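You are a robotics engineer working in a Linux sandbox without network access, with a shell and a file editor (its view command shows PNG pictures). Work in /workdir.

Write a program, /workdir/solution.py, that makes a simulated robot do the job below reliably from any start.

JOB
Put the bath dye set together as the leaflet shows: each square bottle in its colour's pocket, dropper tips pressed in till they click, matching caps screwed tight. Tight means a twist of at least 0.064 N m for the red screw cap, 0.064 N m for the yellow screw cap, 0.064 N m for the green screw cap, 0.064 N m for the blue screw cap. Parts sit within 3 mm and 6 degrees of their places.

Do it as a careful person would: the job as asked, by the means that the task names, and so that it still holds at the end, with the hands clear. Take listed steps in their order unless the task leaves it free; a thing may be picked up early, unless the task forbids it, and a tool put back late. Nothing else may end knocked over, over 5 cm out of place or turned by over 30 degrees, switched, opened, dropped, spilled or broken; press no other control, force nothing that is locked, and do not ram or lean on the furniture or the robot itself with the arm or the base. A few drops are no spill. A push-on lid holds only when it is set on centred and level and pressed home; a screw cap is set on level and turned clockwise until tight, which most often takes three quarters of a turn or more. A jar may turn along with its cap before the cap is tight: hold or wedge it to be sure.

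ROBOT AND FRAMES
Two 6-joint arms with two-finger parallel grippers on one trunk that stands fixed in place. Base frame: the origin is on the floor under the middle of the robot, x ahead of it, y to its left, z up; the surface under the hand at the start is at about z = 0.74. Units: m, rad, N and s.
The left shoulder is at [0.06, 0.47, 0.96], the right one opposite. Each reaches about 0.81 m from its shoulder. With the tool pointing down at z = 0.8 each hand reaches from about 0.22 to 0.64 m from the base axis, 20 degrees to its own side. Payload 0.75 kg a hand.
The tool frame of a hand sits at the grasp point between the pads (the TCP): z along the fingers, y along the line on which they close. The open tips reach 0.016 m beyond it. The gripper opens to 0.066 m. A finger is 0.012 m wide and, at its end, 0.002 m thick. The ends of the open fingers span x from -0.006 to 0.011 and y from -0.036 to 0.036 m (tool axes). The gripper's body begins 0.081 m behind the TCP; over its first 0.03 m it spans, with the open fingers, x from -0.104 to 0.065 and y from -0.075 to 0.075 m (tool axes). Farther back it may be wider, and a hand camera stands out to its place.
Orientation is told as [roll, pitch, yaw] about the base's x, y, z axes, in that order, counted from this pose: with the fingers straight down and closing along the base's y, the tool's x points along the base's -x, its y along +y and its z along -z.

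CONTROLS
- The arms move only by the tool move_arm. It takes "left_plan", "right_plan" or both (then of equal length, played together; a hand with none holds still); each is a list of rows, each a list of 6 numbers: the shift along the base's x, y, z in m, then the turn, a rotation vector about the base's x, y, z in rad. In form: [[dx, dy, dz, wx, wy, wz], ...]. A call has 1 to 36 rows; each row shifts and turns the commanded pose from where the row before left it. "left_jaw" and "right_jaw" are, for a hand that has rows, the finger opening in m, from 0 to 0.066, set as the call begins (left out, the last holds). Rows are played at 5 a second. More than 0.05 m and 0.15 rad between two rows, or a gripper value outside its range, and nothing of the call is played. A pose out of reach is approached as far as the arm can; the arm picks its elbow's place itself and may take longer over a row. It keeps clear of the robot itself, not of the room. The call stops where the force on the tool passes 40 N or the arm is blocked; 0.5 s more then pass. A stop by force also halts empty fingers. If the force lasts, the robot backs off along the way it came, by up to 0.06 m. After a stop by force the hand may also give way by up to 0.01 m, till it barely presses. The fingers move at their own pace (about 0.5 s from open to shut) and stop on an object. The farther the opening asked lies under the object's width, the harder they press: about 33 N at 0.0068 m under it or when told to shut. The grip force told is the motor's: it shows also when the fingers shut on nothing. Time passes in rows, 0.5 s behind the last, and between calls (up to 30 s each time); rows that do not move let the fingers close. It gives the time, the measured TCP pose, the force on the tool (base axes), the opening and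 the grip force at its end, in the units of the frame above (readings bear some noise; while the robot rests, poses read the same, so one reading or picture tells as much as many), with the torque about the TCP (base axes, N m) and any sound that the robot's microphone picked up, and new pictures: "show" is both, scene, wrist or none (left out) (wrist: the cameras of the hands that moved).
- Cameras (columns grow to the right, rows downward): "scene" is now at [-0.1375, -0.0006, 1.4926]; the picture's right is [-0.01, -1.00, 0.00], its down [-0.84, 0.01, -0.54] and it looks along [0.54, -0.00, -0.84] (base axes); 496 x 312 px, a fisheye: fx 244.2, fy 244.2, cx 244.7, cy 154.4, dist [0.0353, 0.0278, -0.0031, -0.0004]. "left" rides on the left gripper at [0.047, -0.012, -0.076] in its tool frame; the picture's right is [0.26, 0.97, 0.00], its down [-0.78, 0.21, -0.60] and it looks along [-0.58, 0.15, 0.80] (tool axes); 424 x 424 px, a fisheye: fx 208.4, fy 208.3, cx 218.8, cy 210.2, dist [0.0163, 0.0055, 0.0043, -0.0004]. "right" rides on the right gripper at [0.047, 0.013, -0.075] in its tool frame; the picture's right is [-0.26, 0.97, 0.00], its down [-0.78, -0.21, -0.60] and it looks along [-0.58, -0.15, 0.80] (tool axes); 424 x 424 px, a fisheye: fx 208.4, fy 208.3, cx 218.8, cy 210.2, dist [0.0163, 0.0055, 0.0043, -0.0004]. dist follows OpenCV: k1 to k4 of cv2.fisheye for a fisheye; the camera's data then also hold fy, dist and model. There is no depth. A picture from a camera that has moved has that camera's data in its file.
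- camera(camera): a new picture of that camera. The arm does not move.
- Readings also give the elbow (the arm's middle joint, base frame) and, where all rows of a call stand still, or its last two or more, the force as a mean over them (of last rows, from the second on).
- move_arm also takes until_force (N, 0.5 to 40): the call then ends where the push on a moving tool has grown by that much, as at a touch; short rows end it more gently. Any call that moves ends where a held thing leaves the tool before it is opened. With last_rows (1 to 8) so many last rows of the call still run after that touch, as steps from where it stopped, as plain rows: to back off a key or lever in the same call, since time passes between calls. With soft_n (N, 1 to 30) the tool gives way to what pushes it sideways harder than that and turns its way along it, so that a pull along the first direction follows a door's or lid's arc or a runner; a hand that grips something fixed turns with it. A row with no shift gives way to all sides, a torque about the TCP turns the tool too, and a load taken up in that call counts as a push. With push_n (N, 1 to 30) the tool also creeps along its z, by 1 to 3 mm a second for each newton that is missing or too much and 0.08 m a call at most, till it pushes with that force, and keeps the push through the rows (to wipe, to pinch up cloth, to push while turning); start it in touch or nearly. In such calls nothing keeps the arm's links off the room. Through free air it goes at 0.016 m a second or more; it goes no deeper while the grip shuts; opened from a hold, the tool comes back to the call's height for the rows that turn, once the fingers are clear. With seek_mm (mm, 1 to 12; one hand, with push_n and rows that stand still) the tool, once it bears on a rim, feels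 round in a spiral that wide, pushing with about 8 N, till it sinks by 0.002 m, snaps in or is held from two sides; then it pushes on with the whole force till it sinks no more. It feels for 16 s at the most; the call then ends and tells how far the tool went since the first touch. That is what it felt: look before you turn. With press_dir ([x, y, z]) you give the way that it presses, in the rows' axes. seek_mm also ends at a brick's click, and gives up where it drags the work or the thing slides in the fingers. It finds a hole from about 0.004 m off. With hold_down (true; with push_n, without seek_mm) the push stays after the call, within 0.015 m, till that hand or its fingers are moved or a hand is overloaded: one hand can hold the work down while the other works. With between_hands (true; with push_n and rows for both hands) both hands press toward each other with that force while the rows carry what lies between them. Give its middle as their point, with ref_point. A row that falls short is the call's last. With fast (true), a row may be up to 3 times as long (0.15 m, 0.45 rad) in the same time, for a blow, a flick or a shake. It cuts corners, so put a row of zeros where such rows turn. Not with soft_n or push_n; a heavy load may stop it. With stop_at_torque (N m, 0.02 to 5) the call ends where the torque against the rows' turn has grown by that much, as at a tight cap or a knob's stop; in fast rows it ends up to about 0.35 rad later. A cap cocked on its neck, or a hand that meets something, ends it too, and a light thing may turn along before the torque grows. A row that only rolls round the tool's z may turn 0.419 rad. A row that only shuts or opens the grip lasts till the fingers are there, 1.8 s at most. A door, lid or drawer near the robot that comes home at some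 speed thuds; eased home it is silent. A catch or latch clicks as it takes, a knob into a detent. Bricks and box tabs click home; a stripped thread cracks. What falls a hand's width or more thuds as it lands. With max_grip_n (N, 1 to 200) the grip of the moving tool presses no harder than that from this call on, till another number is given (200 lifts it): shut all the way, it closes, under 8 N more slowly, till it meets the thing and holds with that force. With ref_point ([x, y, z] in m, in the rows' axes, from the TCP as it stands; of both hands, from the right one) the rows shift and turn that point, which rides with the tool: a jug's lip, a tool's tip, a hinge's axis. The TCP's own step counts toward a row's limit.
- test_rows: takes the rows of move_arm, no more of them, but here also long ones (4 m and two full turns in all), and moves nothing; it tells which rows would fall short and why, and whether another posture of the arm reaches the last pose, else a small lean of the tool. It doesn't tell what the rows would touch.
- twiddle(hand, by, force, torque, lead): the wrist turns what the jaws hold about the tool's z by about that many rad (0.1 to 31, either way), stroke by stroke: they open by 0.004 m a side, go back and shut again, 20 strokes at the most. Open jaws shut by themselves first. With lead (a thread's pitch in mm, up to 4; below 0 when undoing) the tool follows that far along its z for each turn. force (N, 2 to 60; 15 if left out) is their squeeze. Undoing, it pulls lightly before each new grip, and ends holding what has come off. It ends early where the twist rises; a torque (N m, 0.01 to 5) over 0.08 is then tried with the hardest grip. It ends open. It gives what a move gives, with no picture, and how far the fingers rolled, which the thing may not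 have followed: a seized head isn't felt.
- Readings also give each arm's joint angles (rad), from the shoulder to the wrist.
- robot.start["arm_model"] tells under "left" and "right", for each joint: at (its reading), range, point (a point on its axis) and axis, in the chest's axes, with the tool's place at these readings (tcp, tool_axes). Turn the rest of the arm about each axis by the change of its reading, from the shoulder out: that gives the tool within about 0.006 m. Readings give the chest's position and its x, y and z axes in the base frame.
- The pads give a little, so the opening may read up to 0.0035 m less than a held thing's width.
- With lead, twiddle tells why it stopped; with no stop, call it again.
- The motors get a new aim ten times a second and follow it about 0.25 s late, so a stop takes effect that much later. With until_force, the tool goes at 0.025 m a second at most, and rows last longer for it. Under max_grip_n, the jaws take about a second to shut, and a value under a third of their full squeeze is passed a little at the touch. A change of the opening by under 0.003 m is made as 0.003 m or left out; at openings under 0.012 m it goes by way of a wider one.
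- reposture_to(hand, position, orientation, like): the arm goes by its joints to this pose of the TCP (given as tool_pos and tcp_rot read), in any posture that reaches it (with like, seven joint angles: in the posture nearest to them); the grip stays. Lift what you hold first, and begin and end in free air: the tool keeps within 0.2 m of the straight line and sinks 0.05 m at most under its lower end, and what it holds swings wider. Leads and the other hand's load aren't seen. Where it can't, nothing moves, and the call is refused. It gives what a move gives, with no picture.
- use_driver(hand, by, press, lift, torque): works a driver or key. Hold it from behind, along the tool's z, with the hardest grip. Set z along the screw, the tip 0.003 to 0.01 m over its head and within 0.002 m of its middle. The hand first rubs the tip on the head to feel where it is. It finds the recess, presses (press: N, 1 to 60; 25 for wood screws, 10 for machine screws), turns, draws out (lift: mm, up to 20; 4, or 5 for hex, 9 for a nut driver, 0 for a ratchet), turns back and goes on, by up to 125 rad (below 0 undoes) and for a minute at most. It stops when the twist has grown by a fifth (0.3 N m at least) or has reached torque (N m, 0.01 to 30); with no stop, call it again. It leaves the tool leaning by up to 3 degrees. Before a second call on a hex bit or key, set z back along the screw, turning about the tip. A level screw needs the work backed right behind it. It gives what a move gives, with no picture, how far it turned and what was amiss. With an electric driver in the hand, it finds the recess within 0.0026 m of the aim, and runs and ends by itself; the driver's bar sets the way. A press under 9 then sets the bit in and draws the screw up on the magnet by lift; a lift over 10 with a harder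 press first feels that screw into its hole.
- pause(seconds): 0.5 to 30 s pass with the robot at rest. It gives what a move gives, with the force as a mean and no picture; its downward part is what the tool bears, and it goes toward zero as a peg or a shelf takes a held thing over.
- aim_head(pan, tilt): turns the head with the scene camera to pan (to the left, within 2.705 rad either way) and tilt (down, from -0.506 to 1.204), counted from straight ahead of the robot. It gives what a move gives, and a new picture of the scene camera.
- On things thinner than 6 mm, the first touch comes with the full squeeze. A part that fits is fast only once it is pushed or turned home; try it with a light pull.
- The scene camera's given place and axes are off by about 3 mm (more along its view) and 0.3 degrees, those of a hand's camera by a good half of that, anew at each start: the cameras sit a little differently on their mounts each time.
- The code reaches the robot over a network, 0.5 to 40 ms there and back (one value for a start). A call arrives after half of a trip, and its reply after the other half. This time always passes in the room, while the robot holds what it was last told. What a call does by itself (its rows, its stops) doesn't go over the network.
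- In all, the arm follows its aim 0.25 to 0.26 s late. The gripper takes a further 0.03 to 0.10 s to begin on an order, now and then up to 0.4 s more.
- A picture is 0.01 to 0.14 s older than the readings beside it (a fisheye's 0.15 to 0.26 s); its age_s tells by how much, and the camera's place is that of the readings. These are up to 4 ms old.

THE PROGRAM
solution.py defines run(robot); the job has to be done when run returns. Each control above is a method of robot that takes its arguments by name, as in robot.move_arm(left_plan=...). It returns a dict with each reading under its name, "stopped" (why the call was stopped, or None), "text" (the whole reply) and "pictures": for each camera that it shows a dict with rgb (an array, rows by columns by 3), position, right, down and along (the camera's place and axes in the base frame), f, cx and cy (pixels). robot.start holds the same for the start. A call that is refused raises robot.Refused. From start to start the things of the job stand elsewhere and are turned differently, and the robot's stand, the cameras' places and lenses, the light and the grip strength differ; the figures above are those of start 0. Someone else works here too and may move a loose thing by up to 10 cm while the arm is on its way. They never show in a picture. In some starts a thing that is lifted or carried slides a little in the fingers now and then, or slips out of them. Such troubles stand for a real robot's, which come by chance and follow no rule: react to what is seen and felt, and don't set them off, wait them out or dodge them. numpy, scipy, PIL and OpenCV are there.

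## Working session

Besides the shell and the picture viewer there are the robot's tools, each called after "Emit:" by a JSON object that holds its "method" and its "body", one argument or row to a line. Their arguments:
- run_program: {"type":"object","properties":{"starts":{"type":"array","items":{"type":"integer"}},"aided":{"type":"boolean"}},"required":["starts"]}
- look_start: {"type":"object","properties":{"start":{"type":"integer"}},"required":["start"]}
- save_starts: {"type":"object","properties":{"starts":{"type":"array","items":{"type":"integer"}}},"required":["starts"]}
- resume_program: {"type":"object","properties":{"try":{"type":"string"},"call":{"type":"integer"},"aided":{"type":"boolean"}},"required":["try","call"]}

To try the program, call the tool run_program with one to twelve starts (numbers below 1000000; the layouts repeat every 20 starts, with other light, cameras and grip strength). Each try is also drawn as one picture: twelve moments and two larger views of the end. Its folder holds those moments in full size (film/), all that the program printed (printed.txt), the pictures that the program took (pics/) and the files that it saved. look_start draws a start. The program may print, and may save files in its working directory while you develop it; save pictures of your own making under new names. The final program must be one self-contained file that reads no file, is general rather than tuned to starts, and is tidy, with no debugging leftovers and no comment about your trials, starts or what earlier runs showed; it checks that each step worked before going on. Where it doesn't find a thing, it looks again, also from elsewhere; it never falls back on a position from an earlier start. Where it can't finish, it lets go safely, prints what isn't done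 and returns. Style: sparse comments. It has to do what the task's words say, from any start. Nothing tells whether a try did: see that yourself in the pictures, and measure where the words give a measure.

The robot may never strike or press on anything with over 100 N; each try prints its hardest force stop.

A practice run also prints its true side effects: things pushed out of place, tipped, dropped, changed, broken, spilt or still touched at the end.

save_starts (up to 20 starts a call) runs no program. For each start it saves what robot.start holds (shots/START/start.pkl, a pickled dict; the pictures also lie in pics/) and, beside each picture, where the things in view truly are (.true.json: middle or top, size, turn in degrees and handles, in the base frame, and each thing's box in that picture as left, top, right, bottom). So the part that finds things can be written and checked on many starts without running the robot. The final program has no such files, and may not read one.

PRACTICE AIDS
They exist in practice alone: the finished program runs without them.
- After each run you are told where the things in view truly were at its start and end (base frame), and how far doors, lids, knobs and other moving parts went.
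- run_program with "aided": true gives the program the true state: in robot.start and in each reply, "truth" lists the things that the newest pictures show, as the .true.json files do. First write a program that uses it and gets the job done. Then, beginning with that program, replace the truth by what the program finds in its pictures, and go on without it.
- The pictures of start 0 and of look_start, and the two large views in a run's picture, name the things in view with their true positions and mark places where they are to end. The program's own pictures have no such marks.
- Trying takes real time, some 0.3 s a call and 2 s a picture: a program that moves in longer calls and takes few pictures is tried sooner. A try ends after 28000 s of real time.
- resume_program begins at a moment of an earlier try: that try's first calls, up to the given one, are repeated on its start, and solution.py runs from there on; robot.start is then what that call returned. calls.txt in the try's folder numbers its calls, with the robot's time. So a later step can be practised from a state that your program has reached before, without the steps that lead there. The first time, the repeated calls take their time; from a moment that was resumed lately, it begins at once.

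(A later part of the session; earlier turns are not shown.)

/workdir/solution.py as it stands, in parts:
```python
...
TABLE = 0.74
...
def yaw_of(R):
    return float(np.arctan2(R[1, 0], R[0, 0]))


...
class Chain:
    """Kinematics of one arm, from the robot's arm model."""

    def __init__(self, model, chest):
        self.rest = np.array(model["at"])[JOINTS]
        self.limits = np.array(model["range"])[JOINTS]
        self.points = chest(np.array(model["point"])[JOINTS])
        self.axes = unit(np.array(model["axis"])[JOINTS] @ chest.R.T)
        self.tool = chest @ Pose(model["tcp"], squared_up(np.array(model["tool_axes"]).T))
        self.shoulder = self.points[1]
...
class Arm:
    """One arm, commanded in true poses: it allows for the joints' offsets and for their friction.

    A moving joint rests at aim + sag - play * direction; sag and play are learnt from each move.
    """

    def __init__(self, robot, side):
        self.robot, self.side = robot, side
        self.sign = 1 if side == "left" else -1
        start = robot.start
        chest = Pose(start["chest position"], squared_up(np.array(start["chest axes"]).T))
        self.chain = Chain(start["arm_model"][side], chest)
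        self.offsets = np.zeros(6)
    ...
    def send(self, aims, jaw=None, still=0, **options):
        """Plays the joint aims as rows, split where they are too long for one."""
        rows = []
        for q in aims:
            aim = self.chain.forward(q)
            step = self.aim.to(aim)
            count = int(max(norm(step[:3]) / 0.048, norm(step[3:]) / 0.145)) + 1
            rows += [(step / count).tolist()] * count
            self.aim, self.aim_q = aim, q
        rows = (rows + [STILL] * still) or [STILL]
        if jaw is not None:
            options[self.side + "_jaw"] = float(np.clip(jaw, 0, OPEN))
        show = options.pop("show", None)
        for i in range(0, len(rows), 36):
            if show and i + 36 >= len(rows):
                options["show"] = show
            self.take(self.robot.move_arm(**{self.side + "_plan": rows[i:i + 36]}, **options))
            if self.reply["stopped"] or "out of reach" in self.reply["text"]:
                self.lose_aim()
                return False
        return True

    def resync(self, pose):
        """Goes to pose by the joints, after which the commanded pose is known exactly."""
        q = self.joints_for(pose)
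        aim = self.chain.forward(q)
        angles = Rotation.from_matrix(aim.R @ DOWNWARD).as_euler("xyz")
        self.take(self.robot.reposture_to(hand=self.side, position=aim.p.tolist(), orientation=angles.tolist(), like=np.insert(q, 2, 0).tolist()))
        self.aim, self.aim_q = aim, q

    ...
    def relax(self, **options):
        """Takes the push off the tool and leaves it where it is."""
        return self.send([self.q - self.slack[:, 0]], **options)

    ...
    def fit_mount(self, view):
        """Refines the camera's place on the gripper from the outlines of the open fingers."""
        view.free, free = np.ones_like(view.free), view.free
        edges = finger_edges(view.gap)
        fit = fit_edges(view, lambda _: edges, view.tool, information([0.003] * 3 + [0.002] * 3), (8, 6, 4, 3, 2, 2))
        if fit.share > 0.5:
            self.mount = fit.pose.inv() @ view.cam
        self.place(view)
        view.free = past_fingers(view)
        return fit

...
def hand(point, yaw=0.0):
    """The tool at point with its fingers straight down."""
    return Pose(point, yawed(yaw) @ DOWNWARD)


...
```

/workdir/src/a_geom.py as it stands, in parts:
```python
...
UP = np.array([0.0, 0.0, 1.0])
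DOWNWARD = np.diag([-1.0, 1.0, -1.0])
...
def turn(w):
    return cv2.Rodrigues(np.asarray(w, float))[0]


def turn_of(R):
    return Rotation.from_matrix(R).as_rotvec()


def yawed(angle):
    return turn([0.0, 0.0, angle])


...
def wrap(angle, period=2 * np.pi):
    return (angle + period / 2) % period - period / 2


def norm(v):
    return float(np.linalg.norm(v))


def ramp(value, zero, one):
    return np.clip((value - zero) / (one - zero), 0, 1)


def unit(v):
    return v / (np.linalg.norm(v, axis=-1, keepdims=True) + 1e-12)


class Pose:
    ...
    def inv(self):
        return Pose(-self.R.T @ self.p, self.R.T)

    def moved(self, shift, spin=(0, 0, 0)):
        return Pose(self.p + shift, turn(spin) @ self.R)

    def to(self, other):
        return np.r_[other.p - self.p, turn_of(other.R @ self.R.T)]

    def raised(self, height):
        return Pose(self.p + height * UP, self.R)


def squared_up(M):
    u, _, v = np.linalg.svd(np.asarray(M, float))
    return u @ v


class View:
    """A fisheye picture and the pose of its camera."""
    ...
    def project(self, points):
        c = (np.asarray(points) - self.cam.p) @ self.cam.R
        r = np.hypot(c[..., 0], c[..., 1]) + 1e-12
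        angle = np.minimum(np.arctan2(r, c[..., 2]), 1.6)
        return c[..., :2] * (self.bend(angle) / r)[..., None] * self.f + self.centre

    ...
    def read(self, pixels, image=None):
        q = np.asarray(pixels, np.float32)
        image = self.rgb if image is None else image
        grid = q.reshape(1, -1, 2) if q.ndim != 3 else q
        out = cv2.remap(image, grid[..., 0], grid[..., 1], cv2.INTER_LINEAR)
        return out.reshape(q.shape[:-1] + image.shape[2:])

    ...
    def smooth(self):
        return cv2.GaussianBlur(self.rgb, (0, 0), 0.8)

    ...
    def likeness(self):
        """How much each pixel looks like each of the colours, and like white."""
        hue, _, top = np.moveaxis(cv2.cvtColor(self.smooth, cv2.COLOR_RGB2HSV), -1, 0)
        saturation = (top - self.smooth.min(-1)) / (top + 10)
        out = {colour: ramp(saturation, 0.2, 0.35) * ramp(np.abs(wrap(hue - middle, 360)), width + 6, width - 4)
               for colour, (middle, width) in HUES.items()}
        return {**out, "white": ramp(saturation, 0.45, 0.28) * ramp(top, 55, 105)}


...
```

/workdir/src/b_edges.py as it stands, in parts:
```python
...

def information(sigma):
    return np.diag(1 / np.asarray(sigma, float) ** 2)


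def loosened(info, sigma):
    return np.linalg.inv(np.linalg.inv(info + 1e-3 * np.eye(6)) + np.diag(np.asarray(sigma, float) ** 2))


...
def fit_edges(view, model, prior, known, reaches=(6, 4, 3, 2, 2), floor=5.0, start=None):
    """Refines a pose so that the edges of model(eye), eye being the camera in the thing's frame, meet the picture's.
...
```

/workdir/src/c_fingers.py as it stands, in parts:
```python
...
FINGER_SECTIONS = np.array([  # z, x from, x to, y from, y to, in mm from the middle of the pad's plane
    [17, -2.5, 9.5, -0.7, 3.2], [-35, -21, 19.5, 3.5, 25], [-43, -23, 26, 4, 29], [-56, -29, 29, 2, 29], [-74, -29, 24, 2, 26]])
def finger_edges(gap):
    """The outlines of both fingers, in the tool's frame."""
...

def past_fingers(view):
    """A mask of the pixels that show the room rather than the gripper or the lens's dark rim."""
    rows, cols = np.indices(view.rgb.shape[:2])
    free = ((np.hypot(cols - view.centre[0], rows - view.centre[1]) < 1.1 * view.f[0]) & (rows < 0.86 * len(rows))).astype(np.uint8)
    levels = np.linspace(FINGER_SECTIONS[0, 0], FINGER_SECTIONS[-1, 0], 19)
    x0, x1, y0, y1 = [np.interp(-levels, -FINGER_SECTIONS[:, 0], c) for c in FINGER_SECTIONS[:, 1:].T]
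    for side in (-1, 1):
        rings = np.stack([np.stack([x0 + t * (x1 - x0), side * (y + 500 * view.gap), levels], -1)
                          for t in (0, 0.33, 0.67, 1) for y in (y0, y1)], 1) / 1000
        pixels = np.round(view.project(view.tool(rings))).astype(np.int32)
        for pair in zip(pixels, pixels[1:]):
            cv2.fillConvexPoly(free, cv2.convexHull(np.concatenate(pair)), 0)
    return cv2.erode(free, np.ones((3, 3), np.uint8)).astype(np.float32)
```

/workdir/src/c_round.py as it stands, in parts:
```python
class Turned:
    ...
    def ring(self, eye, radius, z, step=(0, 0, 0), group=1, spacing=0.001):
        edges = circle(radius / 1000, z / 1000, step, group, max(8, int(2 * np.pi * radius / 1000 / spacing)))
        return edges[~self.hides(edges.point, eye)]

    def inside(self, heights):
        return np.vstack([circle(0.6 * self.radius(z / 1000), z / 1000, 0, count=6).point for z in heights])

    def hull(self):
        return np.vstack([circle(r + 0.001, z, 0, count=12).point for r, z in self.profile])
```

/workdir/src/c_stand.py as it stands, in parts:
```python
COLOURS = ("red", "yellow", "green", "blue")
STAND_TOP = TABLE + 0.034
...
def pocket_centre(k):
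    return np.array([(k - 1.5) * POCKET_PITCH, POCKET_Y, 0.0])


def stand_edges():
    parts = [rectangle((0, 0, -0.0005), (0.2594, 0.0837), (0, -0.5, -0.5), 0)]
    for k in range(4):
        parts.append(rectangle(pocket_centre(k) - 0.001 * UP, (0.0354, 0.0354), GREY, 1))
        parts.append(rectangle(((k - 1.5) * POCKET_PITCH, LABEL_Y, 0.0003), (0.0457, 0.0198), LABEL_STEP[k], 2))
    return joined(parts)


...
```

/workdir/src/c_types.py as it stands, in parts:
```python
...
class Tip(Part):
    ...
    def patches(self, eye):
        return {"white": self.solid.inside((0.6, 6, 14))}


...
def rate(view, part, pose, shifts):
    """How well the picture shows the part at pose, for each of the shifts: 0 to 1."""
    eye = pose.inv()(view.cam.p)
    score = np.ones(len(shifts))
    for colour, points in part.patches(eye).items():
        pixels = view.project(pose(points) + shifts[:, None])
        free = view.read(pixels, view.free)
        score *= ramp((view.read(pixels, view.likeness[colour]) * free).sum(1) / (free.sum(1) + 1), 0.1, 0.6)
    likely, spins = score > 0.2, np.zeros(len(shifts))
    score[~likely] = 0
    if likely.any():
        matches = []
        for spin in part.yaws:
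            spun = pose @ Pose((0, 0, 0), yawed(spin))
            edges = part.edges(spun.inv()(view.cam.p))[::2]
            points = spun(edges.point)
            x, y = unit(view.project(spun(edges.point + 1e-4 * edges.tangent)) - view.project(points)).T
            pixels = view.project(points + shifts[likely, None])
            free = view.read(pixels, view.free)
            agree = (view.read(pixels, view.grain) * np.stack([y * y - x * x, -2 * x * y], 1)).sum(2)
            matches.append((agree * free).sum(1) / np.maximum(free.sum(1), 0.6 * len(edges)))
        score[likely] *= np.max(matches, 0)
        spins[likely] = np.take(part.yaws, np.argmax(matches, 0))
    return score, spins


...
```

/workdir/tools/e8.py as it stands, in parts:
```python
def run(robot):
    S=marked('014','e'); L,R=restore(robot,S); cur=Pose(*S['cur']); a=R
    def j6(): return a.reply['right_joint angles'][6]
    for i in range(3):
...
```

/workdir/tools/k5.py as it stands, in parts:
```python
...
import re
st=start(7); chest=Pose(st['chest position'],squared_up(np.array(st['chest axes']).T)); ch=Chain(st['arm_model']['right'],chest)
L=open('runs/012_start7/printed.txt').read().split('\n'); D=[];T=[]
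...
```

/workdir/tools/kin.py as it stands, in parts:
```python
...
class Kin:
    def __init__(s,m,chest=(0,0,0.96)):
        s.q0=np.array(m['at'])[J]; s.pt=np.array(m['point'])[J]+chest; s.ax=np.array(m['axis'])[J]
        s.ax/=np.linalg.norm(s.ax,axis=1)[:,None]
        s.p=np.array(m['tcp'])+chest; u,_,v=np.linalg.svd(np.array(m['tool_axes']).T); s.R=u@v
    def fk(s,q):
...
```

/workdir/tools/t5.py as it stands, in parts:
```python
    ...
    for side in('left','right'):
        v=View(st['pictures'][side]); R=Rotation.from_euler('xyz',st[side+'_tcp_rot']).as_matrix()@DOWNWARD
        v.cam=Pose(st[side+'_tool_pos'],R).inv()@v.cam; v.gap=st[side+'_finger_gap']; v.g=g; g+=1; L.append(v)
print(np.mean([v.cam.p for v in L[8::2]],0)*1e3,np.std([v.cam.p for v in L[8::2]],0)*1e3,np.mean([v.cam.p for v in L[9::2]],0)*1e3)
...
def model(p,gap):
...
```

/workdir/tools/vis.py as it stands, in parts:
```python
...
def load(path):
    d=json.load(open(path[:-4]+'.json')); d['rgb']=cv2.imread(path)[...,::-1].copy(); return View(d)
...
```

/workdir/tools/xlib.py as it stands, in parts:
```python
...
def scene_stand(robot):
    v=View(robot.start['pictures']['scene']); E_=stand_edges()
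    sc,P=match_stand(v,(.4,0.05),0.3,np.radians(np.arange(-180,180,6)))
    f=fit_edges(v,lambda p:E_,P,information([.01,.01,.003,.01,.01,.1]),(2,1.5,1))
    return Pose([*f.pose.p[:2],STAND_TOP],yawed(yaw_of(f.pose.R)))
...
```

```bash
cd /workdir && python3 - <<'E'
s=open('src/a_geom.py').read()
s=s.replace('''        return {**out, "white": ramp(saturation, 0.45, 0.28) * ramp(top, 55, 105)}''','''        low = self.smooth.min(-1)
        dim = ramp(low / (cv2.dilate(low, np.ones((21, 21), np.uint8)) + 1), 0.85, 0.7)
        return {**out, "white": ramp(saturation, 0.45, 0.28) * ramp(top, 55, 105), "dim": dim}''')
s=s.replace('''"""How much each pixel looks like each of the colours, and like white."""''','''"""How much each pixel looks like each of the colours, like white, and dimmer than something near it."""''')
open('src/a_geom.py','w').write(s)

s=open('src/b_edges.py').read()
s=s.replace('''def information(sigma):''','''def agreement(view, edges, pose, shifts):
    """How well the picture's edges run along the thing's, for each shift of its pose: 1 at best."""
    points = pose(edges.point)
    x, y = unit(view.project(pose(edges.point + 1e-4 * edges.tangent)) - view.project(points)).T
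    pixels = view.project(points + shifts[:, None])
    free = view.read(pixels, view.free)
    agree = (view.read(pixels, view.grain) * np.stack([y * y - x * x, -2 * x * y], 1)).sum(2)
    return (agree * free).sum(1) / np.maximum(free.sum(1), 0.6 * len(edges))


def information(sigma):''')
open('src/b_edges.py','w').write(s)

s=open('src/c_types.py').read()
a=s.index('        matches = []\n'); b=s.index('        score[likely] *= ')
s=s[:a]+'''        spun = [pose @ Pose((0, 0, 0), yawed(spin)) for spin in part.yaws]
        matches = [agreement(view, part.edges(p.inv()(view.cam.p))[::2], p, shifts[likely]) for p in spun]
'''+s[b:]
s=s.replace('''        return {"white": self.solid.inside((0.6, 6, 14))}''','''        return {"white": self.solid.inside((0.6, 6, 14)), "dim": self.solid.ring(eye, 13, 0, spacing=0.005).point}''')
open('src/c_types.py','w').write(s)
E
cat > src/d_arm.py <<'E'


JOINTS = [0, 1, 3, 4, 5, 6]
STIFFNESS = np.array([100.0, 260.0, 300.0, 20.0, 100.0, 12.0])
STRAIGHTEST = 0.42
OPEN = 0.066
STILL = [0.0] * 6


class Setback(Exception):
    """A step did not go as planned; it may be tried again."""


def hand(point, yaw=0.0):
    """The tool at point with its fingers straight down."""
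    return Pose(point, yawed(yaw) @ DOWNWARD)


class Chain:
    """Kinematics of one arm, from the robot's arm model."""

    def __init__(self, model, chest):
        self.rest = np.array(model["at"])[JOINTS]
        self.limits = np.array(model["range"])[JOINTS]
        self.points = chest(np.array(model["point"])[JOINTS])
        self.axes = unit(np.array(model["axis"])[JOINTS] @ chest.R.T)
        self.tool = chest @ Pose(model["tcp"], squared_up(np.array(model["tool_axes"]).T))
        self.shoulder = self.points[1]

    def solve(self, q):
        link, axes, points = Pose((0, 0, 0)), [], []
        for axis, point, angle in zip(self.axes, self.points, q - self.rest):
            axes.append(link.R @ axis)
            points.append(link(point))
            R = turn(axis * angle)
            link = link @ Pose(point - R @ point, R)
        tool = link @ self.tool
        return tool, np.vstack([np.cross(axes, tool.p - np.array(points)).T, np.array(axes).T])

    def forward(self, q):
        return self.solve(q)[0]

    def inverse(self, pose, q):
        q = np.array(q, float)
        for _ in range(25):
            tool, J = self.solve(q)
            miss = tool.to(pose)
            if np.abs(miss).max() < 1e-6:
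                break
            step = np.linalg.solve(J.T @ J + 1e-7 * np.eye(6), J.T @ miss)
            q += step * min(1.0, 0.25 / np.abs(step).max())
            q[2] = max(q[2], 0.26)
        return q


class Arm:
    """One arm, commanded in true poses: it allows for the joints' offsets and for their friction.

    A moving joint rests at aim + sag - play * direction; sag and play are learnt from each move.
    """

    def __init__(self, robot, side):
        self.robot, self.side = robot, side
        self.sign = 1 if side == "left" else -1
        start = robot.start
        chest = Pose(start["chest position"], squared_up(np.array(start["chest axes"]).T))
        self.chain = Chain(start["arm_model"][side], chest)
        self.offsets = np.zeros(6)
        self.slack = np.column_stack([[0, 0.023, 0.007, 0, -0.001, 0], [0.003, 0.018, 0.007, 0.0035, 0.004, 0.003]])
        self.slack_cov = np.array([np.diag([(0.4 * play) ** 2, (0.25 * play) ** 2]) for play in self.slack[:, 1]])
        self.heard = ""
        self.take(start)
        self.aim, self.aim_q, self.in_step = self.read_pose, self.q.copy(), False
        self.mount = self.read_pose.inv() @ View(start["pictures"][side]).cam
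        self.load = self.held = None

    def take(self, reply):
        self.reply = reply
        R = Rotation.from_euler("xyz", reply[self.side + "_tcp_rot"]).as_matrix() @ DOWNWARD
        self.read_pose = Pose(reply[self.side + "_tool_pos"], R)
        self.q = self.chain.inverse(self.read_pose, np.array(reply[self.side + "_joint angles"])[JOINTS])
        self.gap = reply[self.side + "_finger_gap"]
        self.twist = reply[self.side + "_moment"][2]
        self.heard += reply.get("text", "").partition("heard:")[2].partition("\n")[0]

    @property
    def pose(self):
        return self.chain.forward(self.q + self.offsets)

    def joints_for(self, pose, near):
        return self.chain.inverse(pose, near + self.offsets) - self.offsets

    def posture(self, pose):
        """The joint angles for pose, or None where it is out of reach."""
        x, y, _ = pose.p - self.chain.shoulder
        q = np.array([-self.sign * np.arctan2(y, x), 0.5, 1.3, 0.0, 1.35, 0.0])
        q[5] = -self.sign * turn_of(self.chain.forward(q).R.T @ pose.R)[2]
        q = self.joints_for(pose, q)
        q[5] = wrap(q[5])
        low, high = self.chain.limits.T
        fits = q[2] > STRAIGHTEST and (q > low + 0.08).all() and (q < high - 0.08).all()
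        return q if fits and norm(self.chain.forward(q + self.offsets).to(pose)) < 1e-4 else None

    def outward(self, point):
        return unit((point - self.chain.shoulder) * [1, 1, 0])

    def distance(self, point):
        return norm((point - self.chain.shoulder)[:2])

    def drawn_in(self, pose):
        """The pose, brought toward the shoulder as far as is needed to reach it."""
        for back in np.arange(0, 0.1, 0.004):
            if self.posture(pose.moved(-back * self.outward(pose.p))) is not None:
                return pose.moved(-back * self.outward(pose.p))
        return pose

    def learn(self, before, direction):
        travel = np.abs(self.q - before).max()
        for j in range(6):
            self.slack_cov[j, 0, 0] += 0.001 ** 2 + (0.03 * travel) ** 2
            if direction[j]:
                h = np.array([1.0, -direction[j]])
                spread = self.slack_cov[j] @ h
                gain = spread / (h @ spread + 0.0015 ** 2 + (0.03 * travel) ** 2)
                self.slack[j] += gain * (self.q[j] - self.aim_q[j] - h @ self.slack[j])
                self.slack_cov[j] -= np.outer(gain, spread)

    def send(self, aims, jaw=None, still=0, **options):
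        """Plays the joint aims as rows, split where they are too long for one."""
        rows = []
        for q in aims:
            aim = self.chain.forward(q)
            step = self.aim.to(aim)
            count = int(max(norm(step[:3]) / 0.048, norm(step[3:]) / 0.145)) + 1
            rows += [(step / count).tolist()] * count
            self.aim, self.aim_q = aim, q
        rows = (rows + [STILL] * still) or [STILL]
        if jaw is not None:
            options[self.side + "_jaw"] = float(np.clip(jaw, 0, OPEN))
        for i in range(0, len(rows), 36):
            self.take(self.robot.move_arm(**{self.side + "_plan": rows[i:i + 36]}, **options))
            if self.reply["stopped"] or "out of reach" in self.reply["text"] or "would meet" in self.reply["text"]:
                self.aim, self.aim_q, self.in_step = self.read_pose, self.q.copy(), False
                raise Setback(f"the {self.side} arm was stopped: {self.reply['stopped'] or 'it cannot get there'}")

    def reposture(self, pose):
        """Goes to pose by the joints, after which the commanded pose is known exactly."""
        q = self.posture(pose)
        aim = self.chain.forward(q)
        angles = Rotation.from_matrix(aim.R @ DOWNWARD).as_euler("xyz")
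        self.take(self.robot.reposture_to(hand=self.side, position=aim.p.tolist(), orientation=angles.tolist(),
                                          like=np.insert(q, 2, 0).tolist()))
        self.aim, self.aim_q, self.in_step = aim, q, True

    def follow(self, poses, push=None, **options):
        """Goes through the poses. With push (N, downward) the tool may touch something, so nothing is learnt."""
        sag, play = self.slack.T
        q, aim, aims, direction = self.q, self.aim_q, [], np.zeros(6)
        for pose in poses:
            goal = self.joints_for(pose, q)
            moving = np.abs(goal - q) > 0.0006
            direction = np.where(moving, np.sign(goal - q), direction)
            taut = np.where(moving, q - sag + play * direction, aim)
            if push is None and not aims and np.abs(taut - aim).max() > 0.01 and np.abs(goal - q).max() > 0.01:
                aims.append(taut)
            aim = np.where(moving, goal - sag + play * direction, aim if push is None else q - sag + play * direction)
            q = np.where(moving, goal, q)
            aims.append(aim - (push or 0) * self.chain.solve(q)[1][2] / STIFFNESS)
        before = self.q
        self.send(aims, **options)
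        if push is None:
            self.learn(before, direction)

    def route(self, goals, step=0.03):
        """Poses along straight lines through the goals; the wrist rolls the way that its range allows."""
        poses, here, start = [], self.pose, self.q
        for goal in goals:
            end = self.posture(goal)
            way = here.to(goal)
            long_way = end is not None and abs(end[5] - start[5]) > 1.5
            count = int(max(norm(way[:3]) / step, (abs(end[5] - start[5]) if long_way else norm(way[3:])) / 0.13)) + 1
            for t in np.arange(1, count + 1) / count:
                pose = here.moved(way[:3] * t, way[3:] * t)
                poses.append(Pose(pose.p, self.chain.forward(start + t * (end - start) + self.offsets).R) if long_way else pose)
            here, start = goal, start if end is None else end
        return poses

    def move(self, *goals, step=0.03, **options):
        self.follow(self.route(goals, step), **options)

    def settle(self, goal, within=0.0006, tries=6):
        for _ in range(tries):
            miss = self.pose.to(goal)
            if norm(miss[:2]) < within and abs(miss[2]) < 2 * within and norm(miss[3:]) < 0.012:
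                return
            self.move(goal, step=0.006)

    def lower(self, goal, force=4.0):
        """Sinks toward goal till it is there or bears on something; gives the height that is left."""
        push = 0.0
        for _ in range(40):
            left = self.pose.p[2] - goal.p[2]
            if left < 0.0008 or push > force:
                break
            self.follow([goal.raised(max(0, left - 0.003))], push=push)
            push = 0.0 if self.pose.p[2] - goal.p[2] < left - 0.001 else push + 2.0
        return self.pose.p[2] - goal.p[2]

    def relax(self):
        """Takes the push off the tool and leaves it where it is."""
        self.send([self.q - self.slack[:, 0]])

    def shut(self, force=200):
        self.send([], jaw=0, still=4 if force > 50 else 7, max_grip_n=force)

    def open(self, width):
        self.send([], jaw=width, still=2)

    def look(self):
        self.take(self.robot.pause(seconds=0.5))
        view = View(self.robot.camera(camera=self.side)["pictures"][self.side])
        view.q, view.gap = self.q.copy(), self.gap
        return self.place(view)

    def place(self, view):
        view.tool = self.chain.forward(view.q + self.offsets)
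        view.cam = view.tool @ self.mount
        view.free = past_fingers(view)
        return view

    def fit_mount(self, view):
        """Refines the camera's place on the gripper from the outlines of the open fingers."""
        view.free = np.ones_like(view.free)
        edges = finger_edges(view.gap)
        fit = fit_edges(view, lambda _: edges, view.tool, information([0.003] * 3 + [0.002] * 3), (8, 6, 4, 3, 2, 2))
        if fit.share > 0.5:
            self.mount = fit.pose.inv() @ view.cam
        self.place(view)

    def calibrate(self, sightings, stand):
        """Finds the joint offsets that make all sightings of the level stand agree; gives its pose and the misfit."""
        spread = np.array([0.015, 0.015, 0.015, 0.06, 0.06, 0.06, 0.004, 0.004, 0.001, 0.012])
        whiten = [np.linalg.cholesky(loosened(info, [3e-4] * 3 + [4e-3] * 3)).T for _, _, info in sightings]

        def miss(x):
            place = stand.moved(x[6:9], x[9] * UP).inv()
            gaps = [place @ self.chain.forward(q + x[:6]) @ self.mount @ seen for q, seen, _ in sightings]
            return np.concatenate([x / spread] + [w @ np.r_[d.p, turn_of(d.R)] for w, d in zip(whiten, gaps)])

        x = np.zeros(10)
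        for _ in range(4):
            r = miss(x)
            J = np.column_stack([(miss(x + 1e-6 * e) - r) / 1e-6 for e in np.eye(10)])
            x -= np.linalg.lstsq(J, r, rcond=None)[0]
        self.offsets = x[:6]
        return stand.moved(x[6:9], x[9] * UP), float(np.abs(miss(x)).max())
E
grep -h "would\|out of reach" runs/*/printed.txt | cut -c1-400 | sort | uniq | head -5; cat runs/010*/calls.txt | head -8 | cut -c1-200
```

```text
82.0 left press 5 p [235.98  68.49 755.05] F [-0.6  2.9  3.9] M [0.07, 0.24, 0.01] gap 0.0 g 16.5 left hand out of reach, approached as far as the arm can: row 1 (row 1: the arm would meet the robot's body; short by 0.014 m and 0.035 rad)
82.8 left press 10 p [235.98  68.39 755.05] F [0.  3.  3.6] M [0.04, 0.23, -0.04] gap 0.0 g 16.6 left hand out of reach, approached as far as the arm can: row 1 (row 1: the arm would meet the robot's body; short by 0.039 m and 0.07 rad)
83.5 left press 15 p [236.18  68.   754.86] F [0.9 2.2 3. ] M [0.07, 0.2, -0.03] gap 0.0 g 16.8 left hand out of reach, approached as far as the arm can: row 1 (row 1: the arm would meet the robot's body; short by 0.027 m and 0.052 rad)
84.3 left press 20 p [236.08  68.   754.76] F [0.1 2.  5.2] M [0.04, 0.25, -0.01] gap 0.0 g 16.4 left hand out of reach, approached as far as the arm can: row 1 (row 1: the arm would meet the robot's body; short by 0.033 m and 0.07 rad)
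85.0 left press 25 p [236.08  68.   754.66] F [0.2 1.2 4.1] M [0.05, 0.29, -0.04] gap 0.0 g 17.1 left hand out of reach, approached as far as the arm can: row 1 (row 1: the arm would meet the robot's body; short by 0.039 m and 0.087 rad)
1 1.3 s reposture_to
2 3.3 s reposture_to
3 5.1 s move_arm
4 5.1 s camera
5 7.4 s move_arm
6 7.4 s camera
7 10.6 s move_arm
8 10.6 s camera
```

```bash
cd /workdir && sed -i 's/ or "would meet" in self.reply\["text"\]//' src/d_arm.py && cat > src/e_room.py <<'E'


LEAFLET_WIDTH, LEAFLET_HEIGHT, LEAFLET_LEAN = 0.42, 0.265, 0.53
GRIPPER_BODY = np.vstack([box((-0.025, 0.03), (-0.075, 0.075), (-0.1, -0.076)), box((-0.118, -0.04), (-0.025, 0.025), (-0.137, -0.095)),
                          box((0.03, 0.066), (-0.025, 0.025), (-0.092, -0.072)), box((-0.04, 0.04), (-0.04, 0.04), (-0.215, -0.1), 0.03)])


def gripper_points(gap):
    return np.vstack([GRIPPER_BODY, finger_sections(gap, 1).reshape(-1, 3), finger_sections(gap, -1).reshape(-1, 3)])


def leaflet_clearance(leaflet, points):
    """The leaflet's frame lies at the right end of its foot, x toward its back and y along it."""
    x, y, z = leaflet.inv()(points).T
    face = (LEAFLET_LEAN * z - x) / np.hypot(1, LEAFLET_LEAN)
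    return np.max([face, x - 0.2, -y, y - LEAFLET_WIDTH, z - LEAFLET_HEIGHT], 0).min()


def part_clearance(part, points):
    x, y, z = (points - part.pose.p).T
    return np.maximum(np.hypot(x, y) - part.radius, z - part.top).min()
E
python3 - <<'E'
s=open('/workdir/src/c_fingers.py').read()
a=s.index('def past_fingers')
s=s[:a]+'''def finger_sections(gap, side):
    """Points round one finger at many heights, in the tool's frame."""
    levels = np.linspace(FINGER_SECTIONS[0, 0], FINGER_SECTIONS[-1, 0], 19)
    x0, x1, y0, y1 = [np.interp(-levels, -FINGER_SECTIONS[:, 0], c) for c in FINGER_SECTIONS[:, 1:].T]
    return np.stack([np.stack([x0 + t * (x1 - x0), side * (y + 500 * gap), levels], -1)
                     for t in (0, 0.33, 0.67, 1) for y in (y0, y1)], 1) / 1000


def past_fingers(view):
    """A mask of the pixels that show the room rather than the gripper or the lens's dark rim."""
    rows, cols = np.indices(view.rgb.shape[:2])
    free = (np.hypot(cols - view.centre[0], rows - view.centre[1]) < 1.1 * view.f[0]) & (rows < 0.86 * len(rows))
    free = free.astype(np.uint8)
    for side in (-1, 1):
        pixels = np.round(view.project(view.tool(finger_sections(view.gap, side)))).astype(np.int32)
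        for pair in zip(pixels, pixels[1:]):
            cv2.fillConvexPoly(free, cv2.convexHull(np.concatenate(pair)), 0)
    return cv2.erode(free, np.ones((3, 3), np.uint8)).astype(np.float32)
'''
open('/workdir/src/c_fingers.py','w').write(s)
E
cat > src/f_job.py <<'E'


CRUISE = 0.9
REACH = 0.578
STAND_EDGES = stand_edges()
HEAD_AIMS = ((0.15, 0.95), (-0.3, 0.95), (0.55, 0.95), (0.15, 0.7))
STUDY = ((0.15, 0.0), (0.12, 0.5), (0.12, -0.7), (0.095, 0.0), (0.13, 0.25), (0.11, -0.35), (0.14, -0.15))


class Workplace:
    """The arms, and what they know of the things round them."""

    def __init__(self, robot):
        self.robot = robot
        self.arms = [Arm(robot, "left"), Arm(robot, "right")]
        self.parts = [sort(colour) for sort in (Bottle, Tip, Cap) for colour in COLOURS]
        self.fitted = []
        self.head = self.scene = self.stand = self.leaflet = None

    def socket(self, part, height, yaw=0.0):
        return self.stand @ Pose(pocket_centre(part.pocket) + height * UP, yawed(yaw))

    def clearance(self, arm, poses, gap, ignoring=None):
        """The least room between the gripper with its load, at any of the poses, and the things round it."""
        points = gripper_points(gap)
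        if arm.load:
            points = np.vstack([points, arm.held(arm.load.hull())])
        points = np.vstack([pose(points) for pose in poses])
        low = points[points[:, 2] < CRUISE]
        room = [leaflet_clearance(self.leaflet, points)] if self.leaflet else [1.0]
        standing = [p for p in self.parts if p.pose and p is not arm.load and p is not ignoring and p not in self.fitted]
        return min(room + [part_clearance(part, low) for part in standing if len(low)])

    def roomiest(self, arm, choices, gap, ignoring=None):
        """Of several choices, each a list of poses, the first that is in reach and has room enough, else the roomiest."""
        best, most = None, -0.003
        for poses in choices:
            if all(arm.posture(pose) is not None for pose in poses):
                room = self.clearance(arm, poses, gap, ignoring)
                if room > 0.012:
                    return poses
                if room > most:
                    best, most = poses, room
        return best

    def travel(self, arm, goal, jaw=None):
        """Rises, crosses over to the goal by the roomiest way, and comes down to it."""
        here, best = arm.pose, (-1.0, None)
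        way = here.to(goal)
        if norm(way[:2]) < 0.07 and norm(way[3:]) < 0.25 and not arm.load:
            return arm.move(goal, jaw=jaw)
        for height, back in ((CRUISE, 0), (CRUISE, 0.06), (CRUISE + 0.05, 0), (CRUISE + 0.05, 0.12)):
            ends = [arm.drawn_in(pose.raised(max(0, height - pose.p[2]))) for pose in (here, goal)]
            drawn_back = [Pose(np.r_[min(here.p[0], goal.p[0]) - back / 2, end.p[1:]], end.R) for end in ends] if back else []
            route = arm.route([ends[0], *drawn_back, ends[1], goal])
            room = min(self.clearance(arm, route, max(arm.gap, jaw or 0)), self.clearance(arm, [here, goal], arm.gap) - 0.002)
            if room > best[0] + 0.002:
                best = (room, route)
            if room > min(0.012, self.clearance(arm, [here, goal], max(arm.gap, jaw or 0))) - 0.003:
                break
        arm.follow(best[1], jaw=jaw)

    def park(self, arm):
        rest = hand((0.22, 0.4 * arm.sign, 0.98))
        if not arm.in_step:
            if arm.pose.p[2] < 0.95:
                arm.move(arm.drawn_in(arm.pose.raised(0.95 - arm.pose.p[2])))
            arm.reposture(rest)
        elif norm(arm.pose.to(rest)) > 0.05:
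            self.travel(arm, rest)

    def make_way(self, arm):
        for other in self.arms:
            if other is not arm:
                self.park(other)

    def survey_scene(self):
        """Finds the stand and the leaflet with the head's camera; tells whether the stand has moved."""
        for arm in self.arms:
            self.park(arm)
        for aim in HEAD_AIMS:
            if aim != self.head:
                self.robot.aim_head(pan=aim[0], tilt=aim[1])
                self.robot.pause(seconds=0.5)
                self.head = aim
            view = View(self.robot.camera(camera="scene")["pictures"]["scene"])
            stand = find_stand(view)
            if stand:
                moved = not self.scene or norm(stand.to(self.scene.stand) * [1, 1, 1, 0, 0, 0.1]) > 0.004
                self.scene, view.stand, self.stand = view, stand, stand
                self.leaflet = self.leaflet or find_leaflet(view, stand)
                return moved
        raise Setback("the stand is nowhere to be seen")

    def viewpoint(self, arm, target, distance, yaw):
        """A pose from which the camera sees target beyond the fingertips; the tool leans as far as it must to get there."""
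        axis = np.cross(arm.outward(target), UP)
        choices = []
        for lean in np.arange(0, 0.8, 0.1):
            for spin in (0, -0.3, 0.3, -0.6):
                R = turn(lean * axis) @ yawed(yaw + spin) @ DOWNWARD
                pose = Pose(target - R @ [0.025, 0, distance], R)
                choices.append([pose, pose.moved(0.005 * arm.outward(target))])
        best = self.roomiest(arm, choices, OPEN)
        return best and best[0]

    def calibrate(self, arm):
        """Looks at the stand from several sides to learn the arm's true poses; tells whether that came out well."""
        self.make_way(arm)
        stand, sightings = self.scene.stand, []
        facing = wrap(yaw_of(stand.R) + np.pi / 2, np.pi)
        for distance, yaw in STUDY:
            pose = self.viewpoint(arm, stand.p, distance, facing + yaw * arm.sign)
            if not pose:
                continue
            self.travel(arm, pose, jaw=OPEN)
            view, guess = arm.look(), stand
            if not sightings:
                arm.fit_mount(view)
                guess = match_stand(view, stand.p, 0.05, yaw_of(stand.R) + np.radians(np.arange(-9, 10, 3)))[1] or stand
            fit = fit_edges(view, lambda _: STAND_EDGES, guess, information([0.02] * 3 + [0.1] * 3), (10, 8, 6, 4, 3, 2, 2))
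            if fit.share > 0.5 and fit.hits > 120:
                sightings.append((view.q, view.cam.inv() @ fit.pose, fit.info))
                stand, misfit = arm.calibrate(sightings, self.scene.stand)
                if misfit > 6 or len(sightings) == 4:
                    return misfit < 6
        return False
E
cat >> src/c_stand.py <<'E'


def find_stand(view):
    """The stand's pose in a picture of the whole table, or None."""
    score, pose = match_stand(view, (0.4, 0.05), 0.3, np.radians(np.arange(-180, 180, 6)))
    if score < 0.45:
        return None
    pose = fit_edges(view, lambda _: STAND_EDGES, pose, information([0.01, 0.01, 0.001, 0.01, 0.01, 0.1]), (2, 1.5, 1)).pose
    return Pose((*pose.p[:2], STAND_TOP), yawed(yaw_of(pose.R)))
E
cat > tools/xdev.py <<'E'


# ---- development hooks
import pickle, time as _time
np.set_printoptions(suppress=True,linewidth=220,precision=2)
VIEWS=[]
def keep(v,tag=''):
    VIEWS.append((tag,v)); return v
def dump(extra=None):
    out=[]
    for tag,v in VIEWS:
        d={k:x for k,x in v.__dict__.items() if k not in ('free','smooth','grain','likeness')}; d['rgb']=v.rgb.astype(np.uint8)
        for k in list(d):
            if isinstance(d[k],Pose): d[k]=('pose',d[k].p,d[k].R)
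        out.append((tag,d))
    pickle.dump((out,extra),open('views.pkl','wb'))
class Spy:
    def __init__(s,robot): s._r=robot; s.start=robot.start; s.Refused=robot.Refused; s.truth=robot.start.get('truth'); s.n=0; s.t=0; s.pics=0
    def __getattr__(s,name):
        f=getattr(s._r,name)
        def call(**k):
            r=f(**k); s.n+=1; s.t=r.get('time_s',s.t)
            if r.get('pictures'): s.pics+=1; s.truth=r.get('truth')
            ex=[ln for ln in r.get('text','').split('\n') if any(w in ln for w in ('heard','reach','stopped','short'))]
            if ex and name!='test_rows': print(f'[{s.n} {s.t:.1f}]',name,'TEXT',*ex)
            return r
        return call
SPY=None
def log(*a): print(f'[{SPY.n} {SPY.t:.1f}]',*a)
def P3(P): return f'{P.p*1e3} yaw {np.degrees(yaw_of(P.R)):.1f}'
import inspect
def caller(k=2): return inspect.stack(0)[k].function
_look=Arm.look
def look(self):
    v=_look(self); v.truth=SPY.truth; v.side=self.side; v.call=SPY.n; v.load=self.load and self.load.name; v.held=self.held
    keep(v,caller()); return v
Arm.look=look
_fit=fit_edges
def fit_edges(view,model,prior,known,*a,**k):
    f=_fit(view,model,prior,known,*a,**k); d=prior.to(f.pose)
    log(f'   v{len(VIEWS)-1} fit {caller()} {f.hits}/{f.seen} at {f.pose.p*1e3} moved {d[:3]*1e3} {np.degrees(d[3:])}')
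    view.__dict__.setdefault('fits',[]).append((getattr(getattr(model,'__self__',None),'name','stand' if caller()!='fit_mount' else 'mount'),f.pose.p,f.pose.R,prior.p,prior.R))
    return f
_match=match_stand
def match_stand(view,*a,**k):
    r=_match(view,*a,**k); log('   match',round(r[0],2),r[1] and P3(r[1]))
    if view.tool is None: view.truth=SPY.truth; keep(view,'scene')
    return r
_cal=Arm.calibrate
def cal(self,s,st):
    r=_cal(self,s,st); log(self.side,'offsets',np.degrees(self.offsets),'stand',P3(r[0]),'misfit %.1f'%r[1]); return r
Arm.calibrate=cal
E
cat > tools/e10.py <<'E'
def find_leaflet(view,stand):
    y=max(stand(pocket_centre(k))[1] for k in range(4))
    return Pose((stand.p[0]-0.03,y+0.05,TABLE))
def run(robot):
    global SPY
    SPY=robot=Spy(robot)
    w=Workplace(robot)
    try:
        w.survey_scene(); L,R=w.arms
        for a in w.arms:
            log('cal',w.calibrate(a))
            c=w.stand.p+[-0.08,0.31*a.sign,0]; c[0]=max(c[0],0.24); c[2]=0.78 if a is L else 0.75
            for yaw in ((0,) if a is L else (0,3.0)):
                g=w.viewpoint(a,c,0.17,yaw); w.travel(a,g); a.look()
            if a is R and w.stand.p[0]<0.325:
              for yaw in (0,1.57,3.0):
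                for y in (0,-0.2):
                  for x in (0.21,0.225,0.24,0.255):
                    out=[]
                    for z in (0.775,0.765,0.755,0.745,0.735):
                        g=hand((x,y,z),yaw); d=a.aim.to(g); d0=a.aim.to(g.raised(.1))
                        t=robot.test_rows(right_plan=[d0.tolist(),[0,0,-.1,0,0,0]])['text']; out.append('X' if 'meet' in t else '.')
                    print(yaw,y,x,*out)
              print(t)
        log('moved',w.survey_scene())
    finally: dump()
E
cat > tools/mk.sh <<'E'
#!/bin/bash
cd /workdir; cat src/[a-y]_*.py tools/xdev.py $1 > solution.py; python3 -m py_compile solution.py
E
tools/mk.sh tools/e10.py
```

```text
(no output)
```

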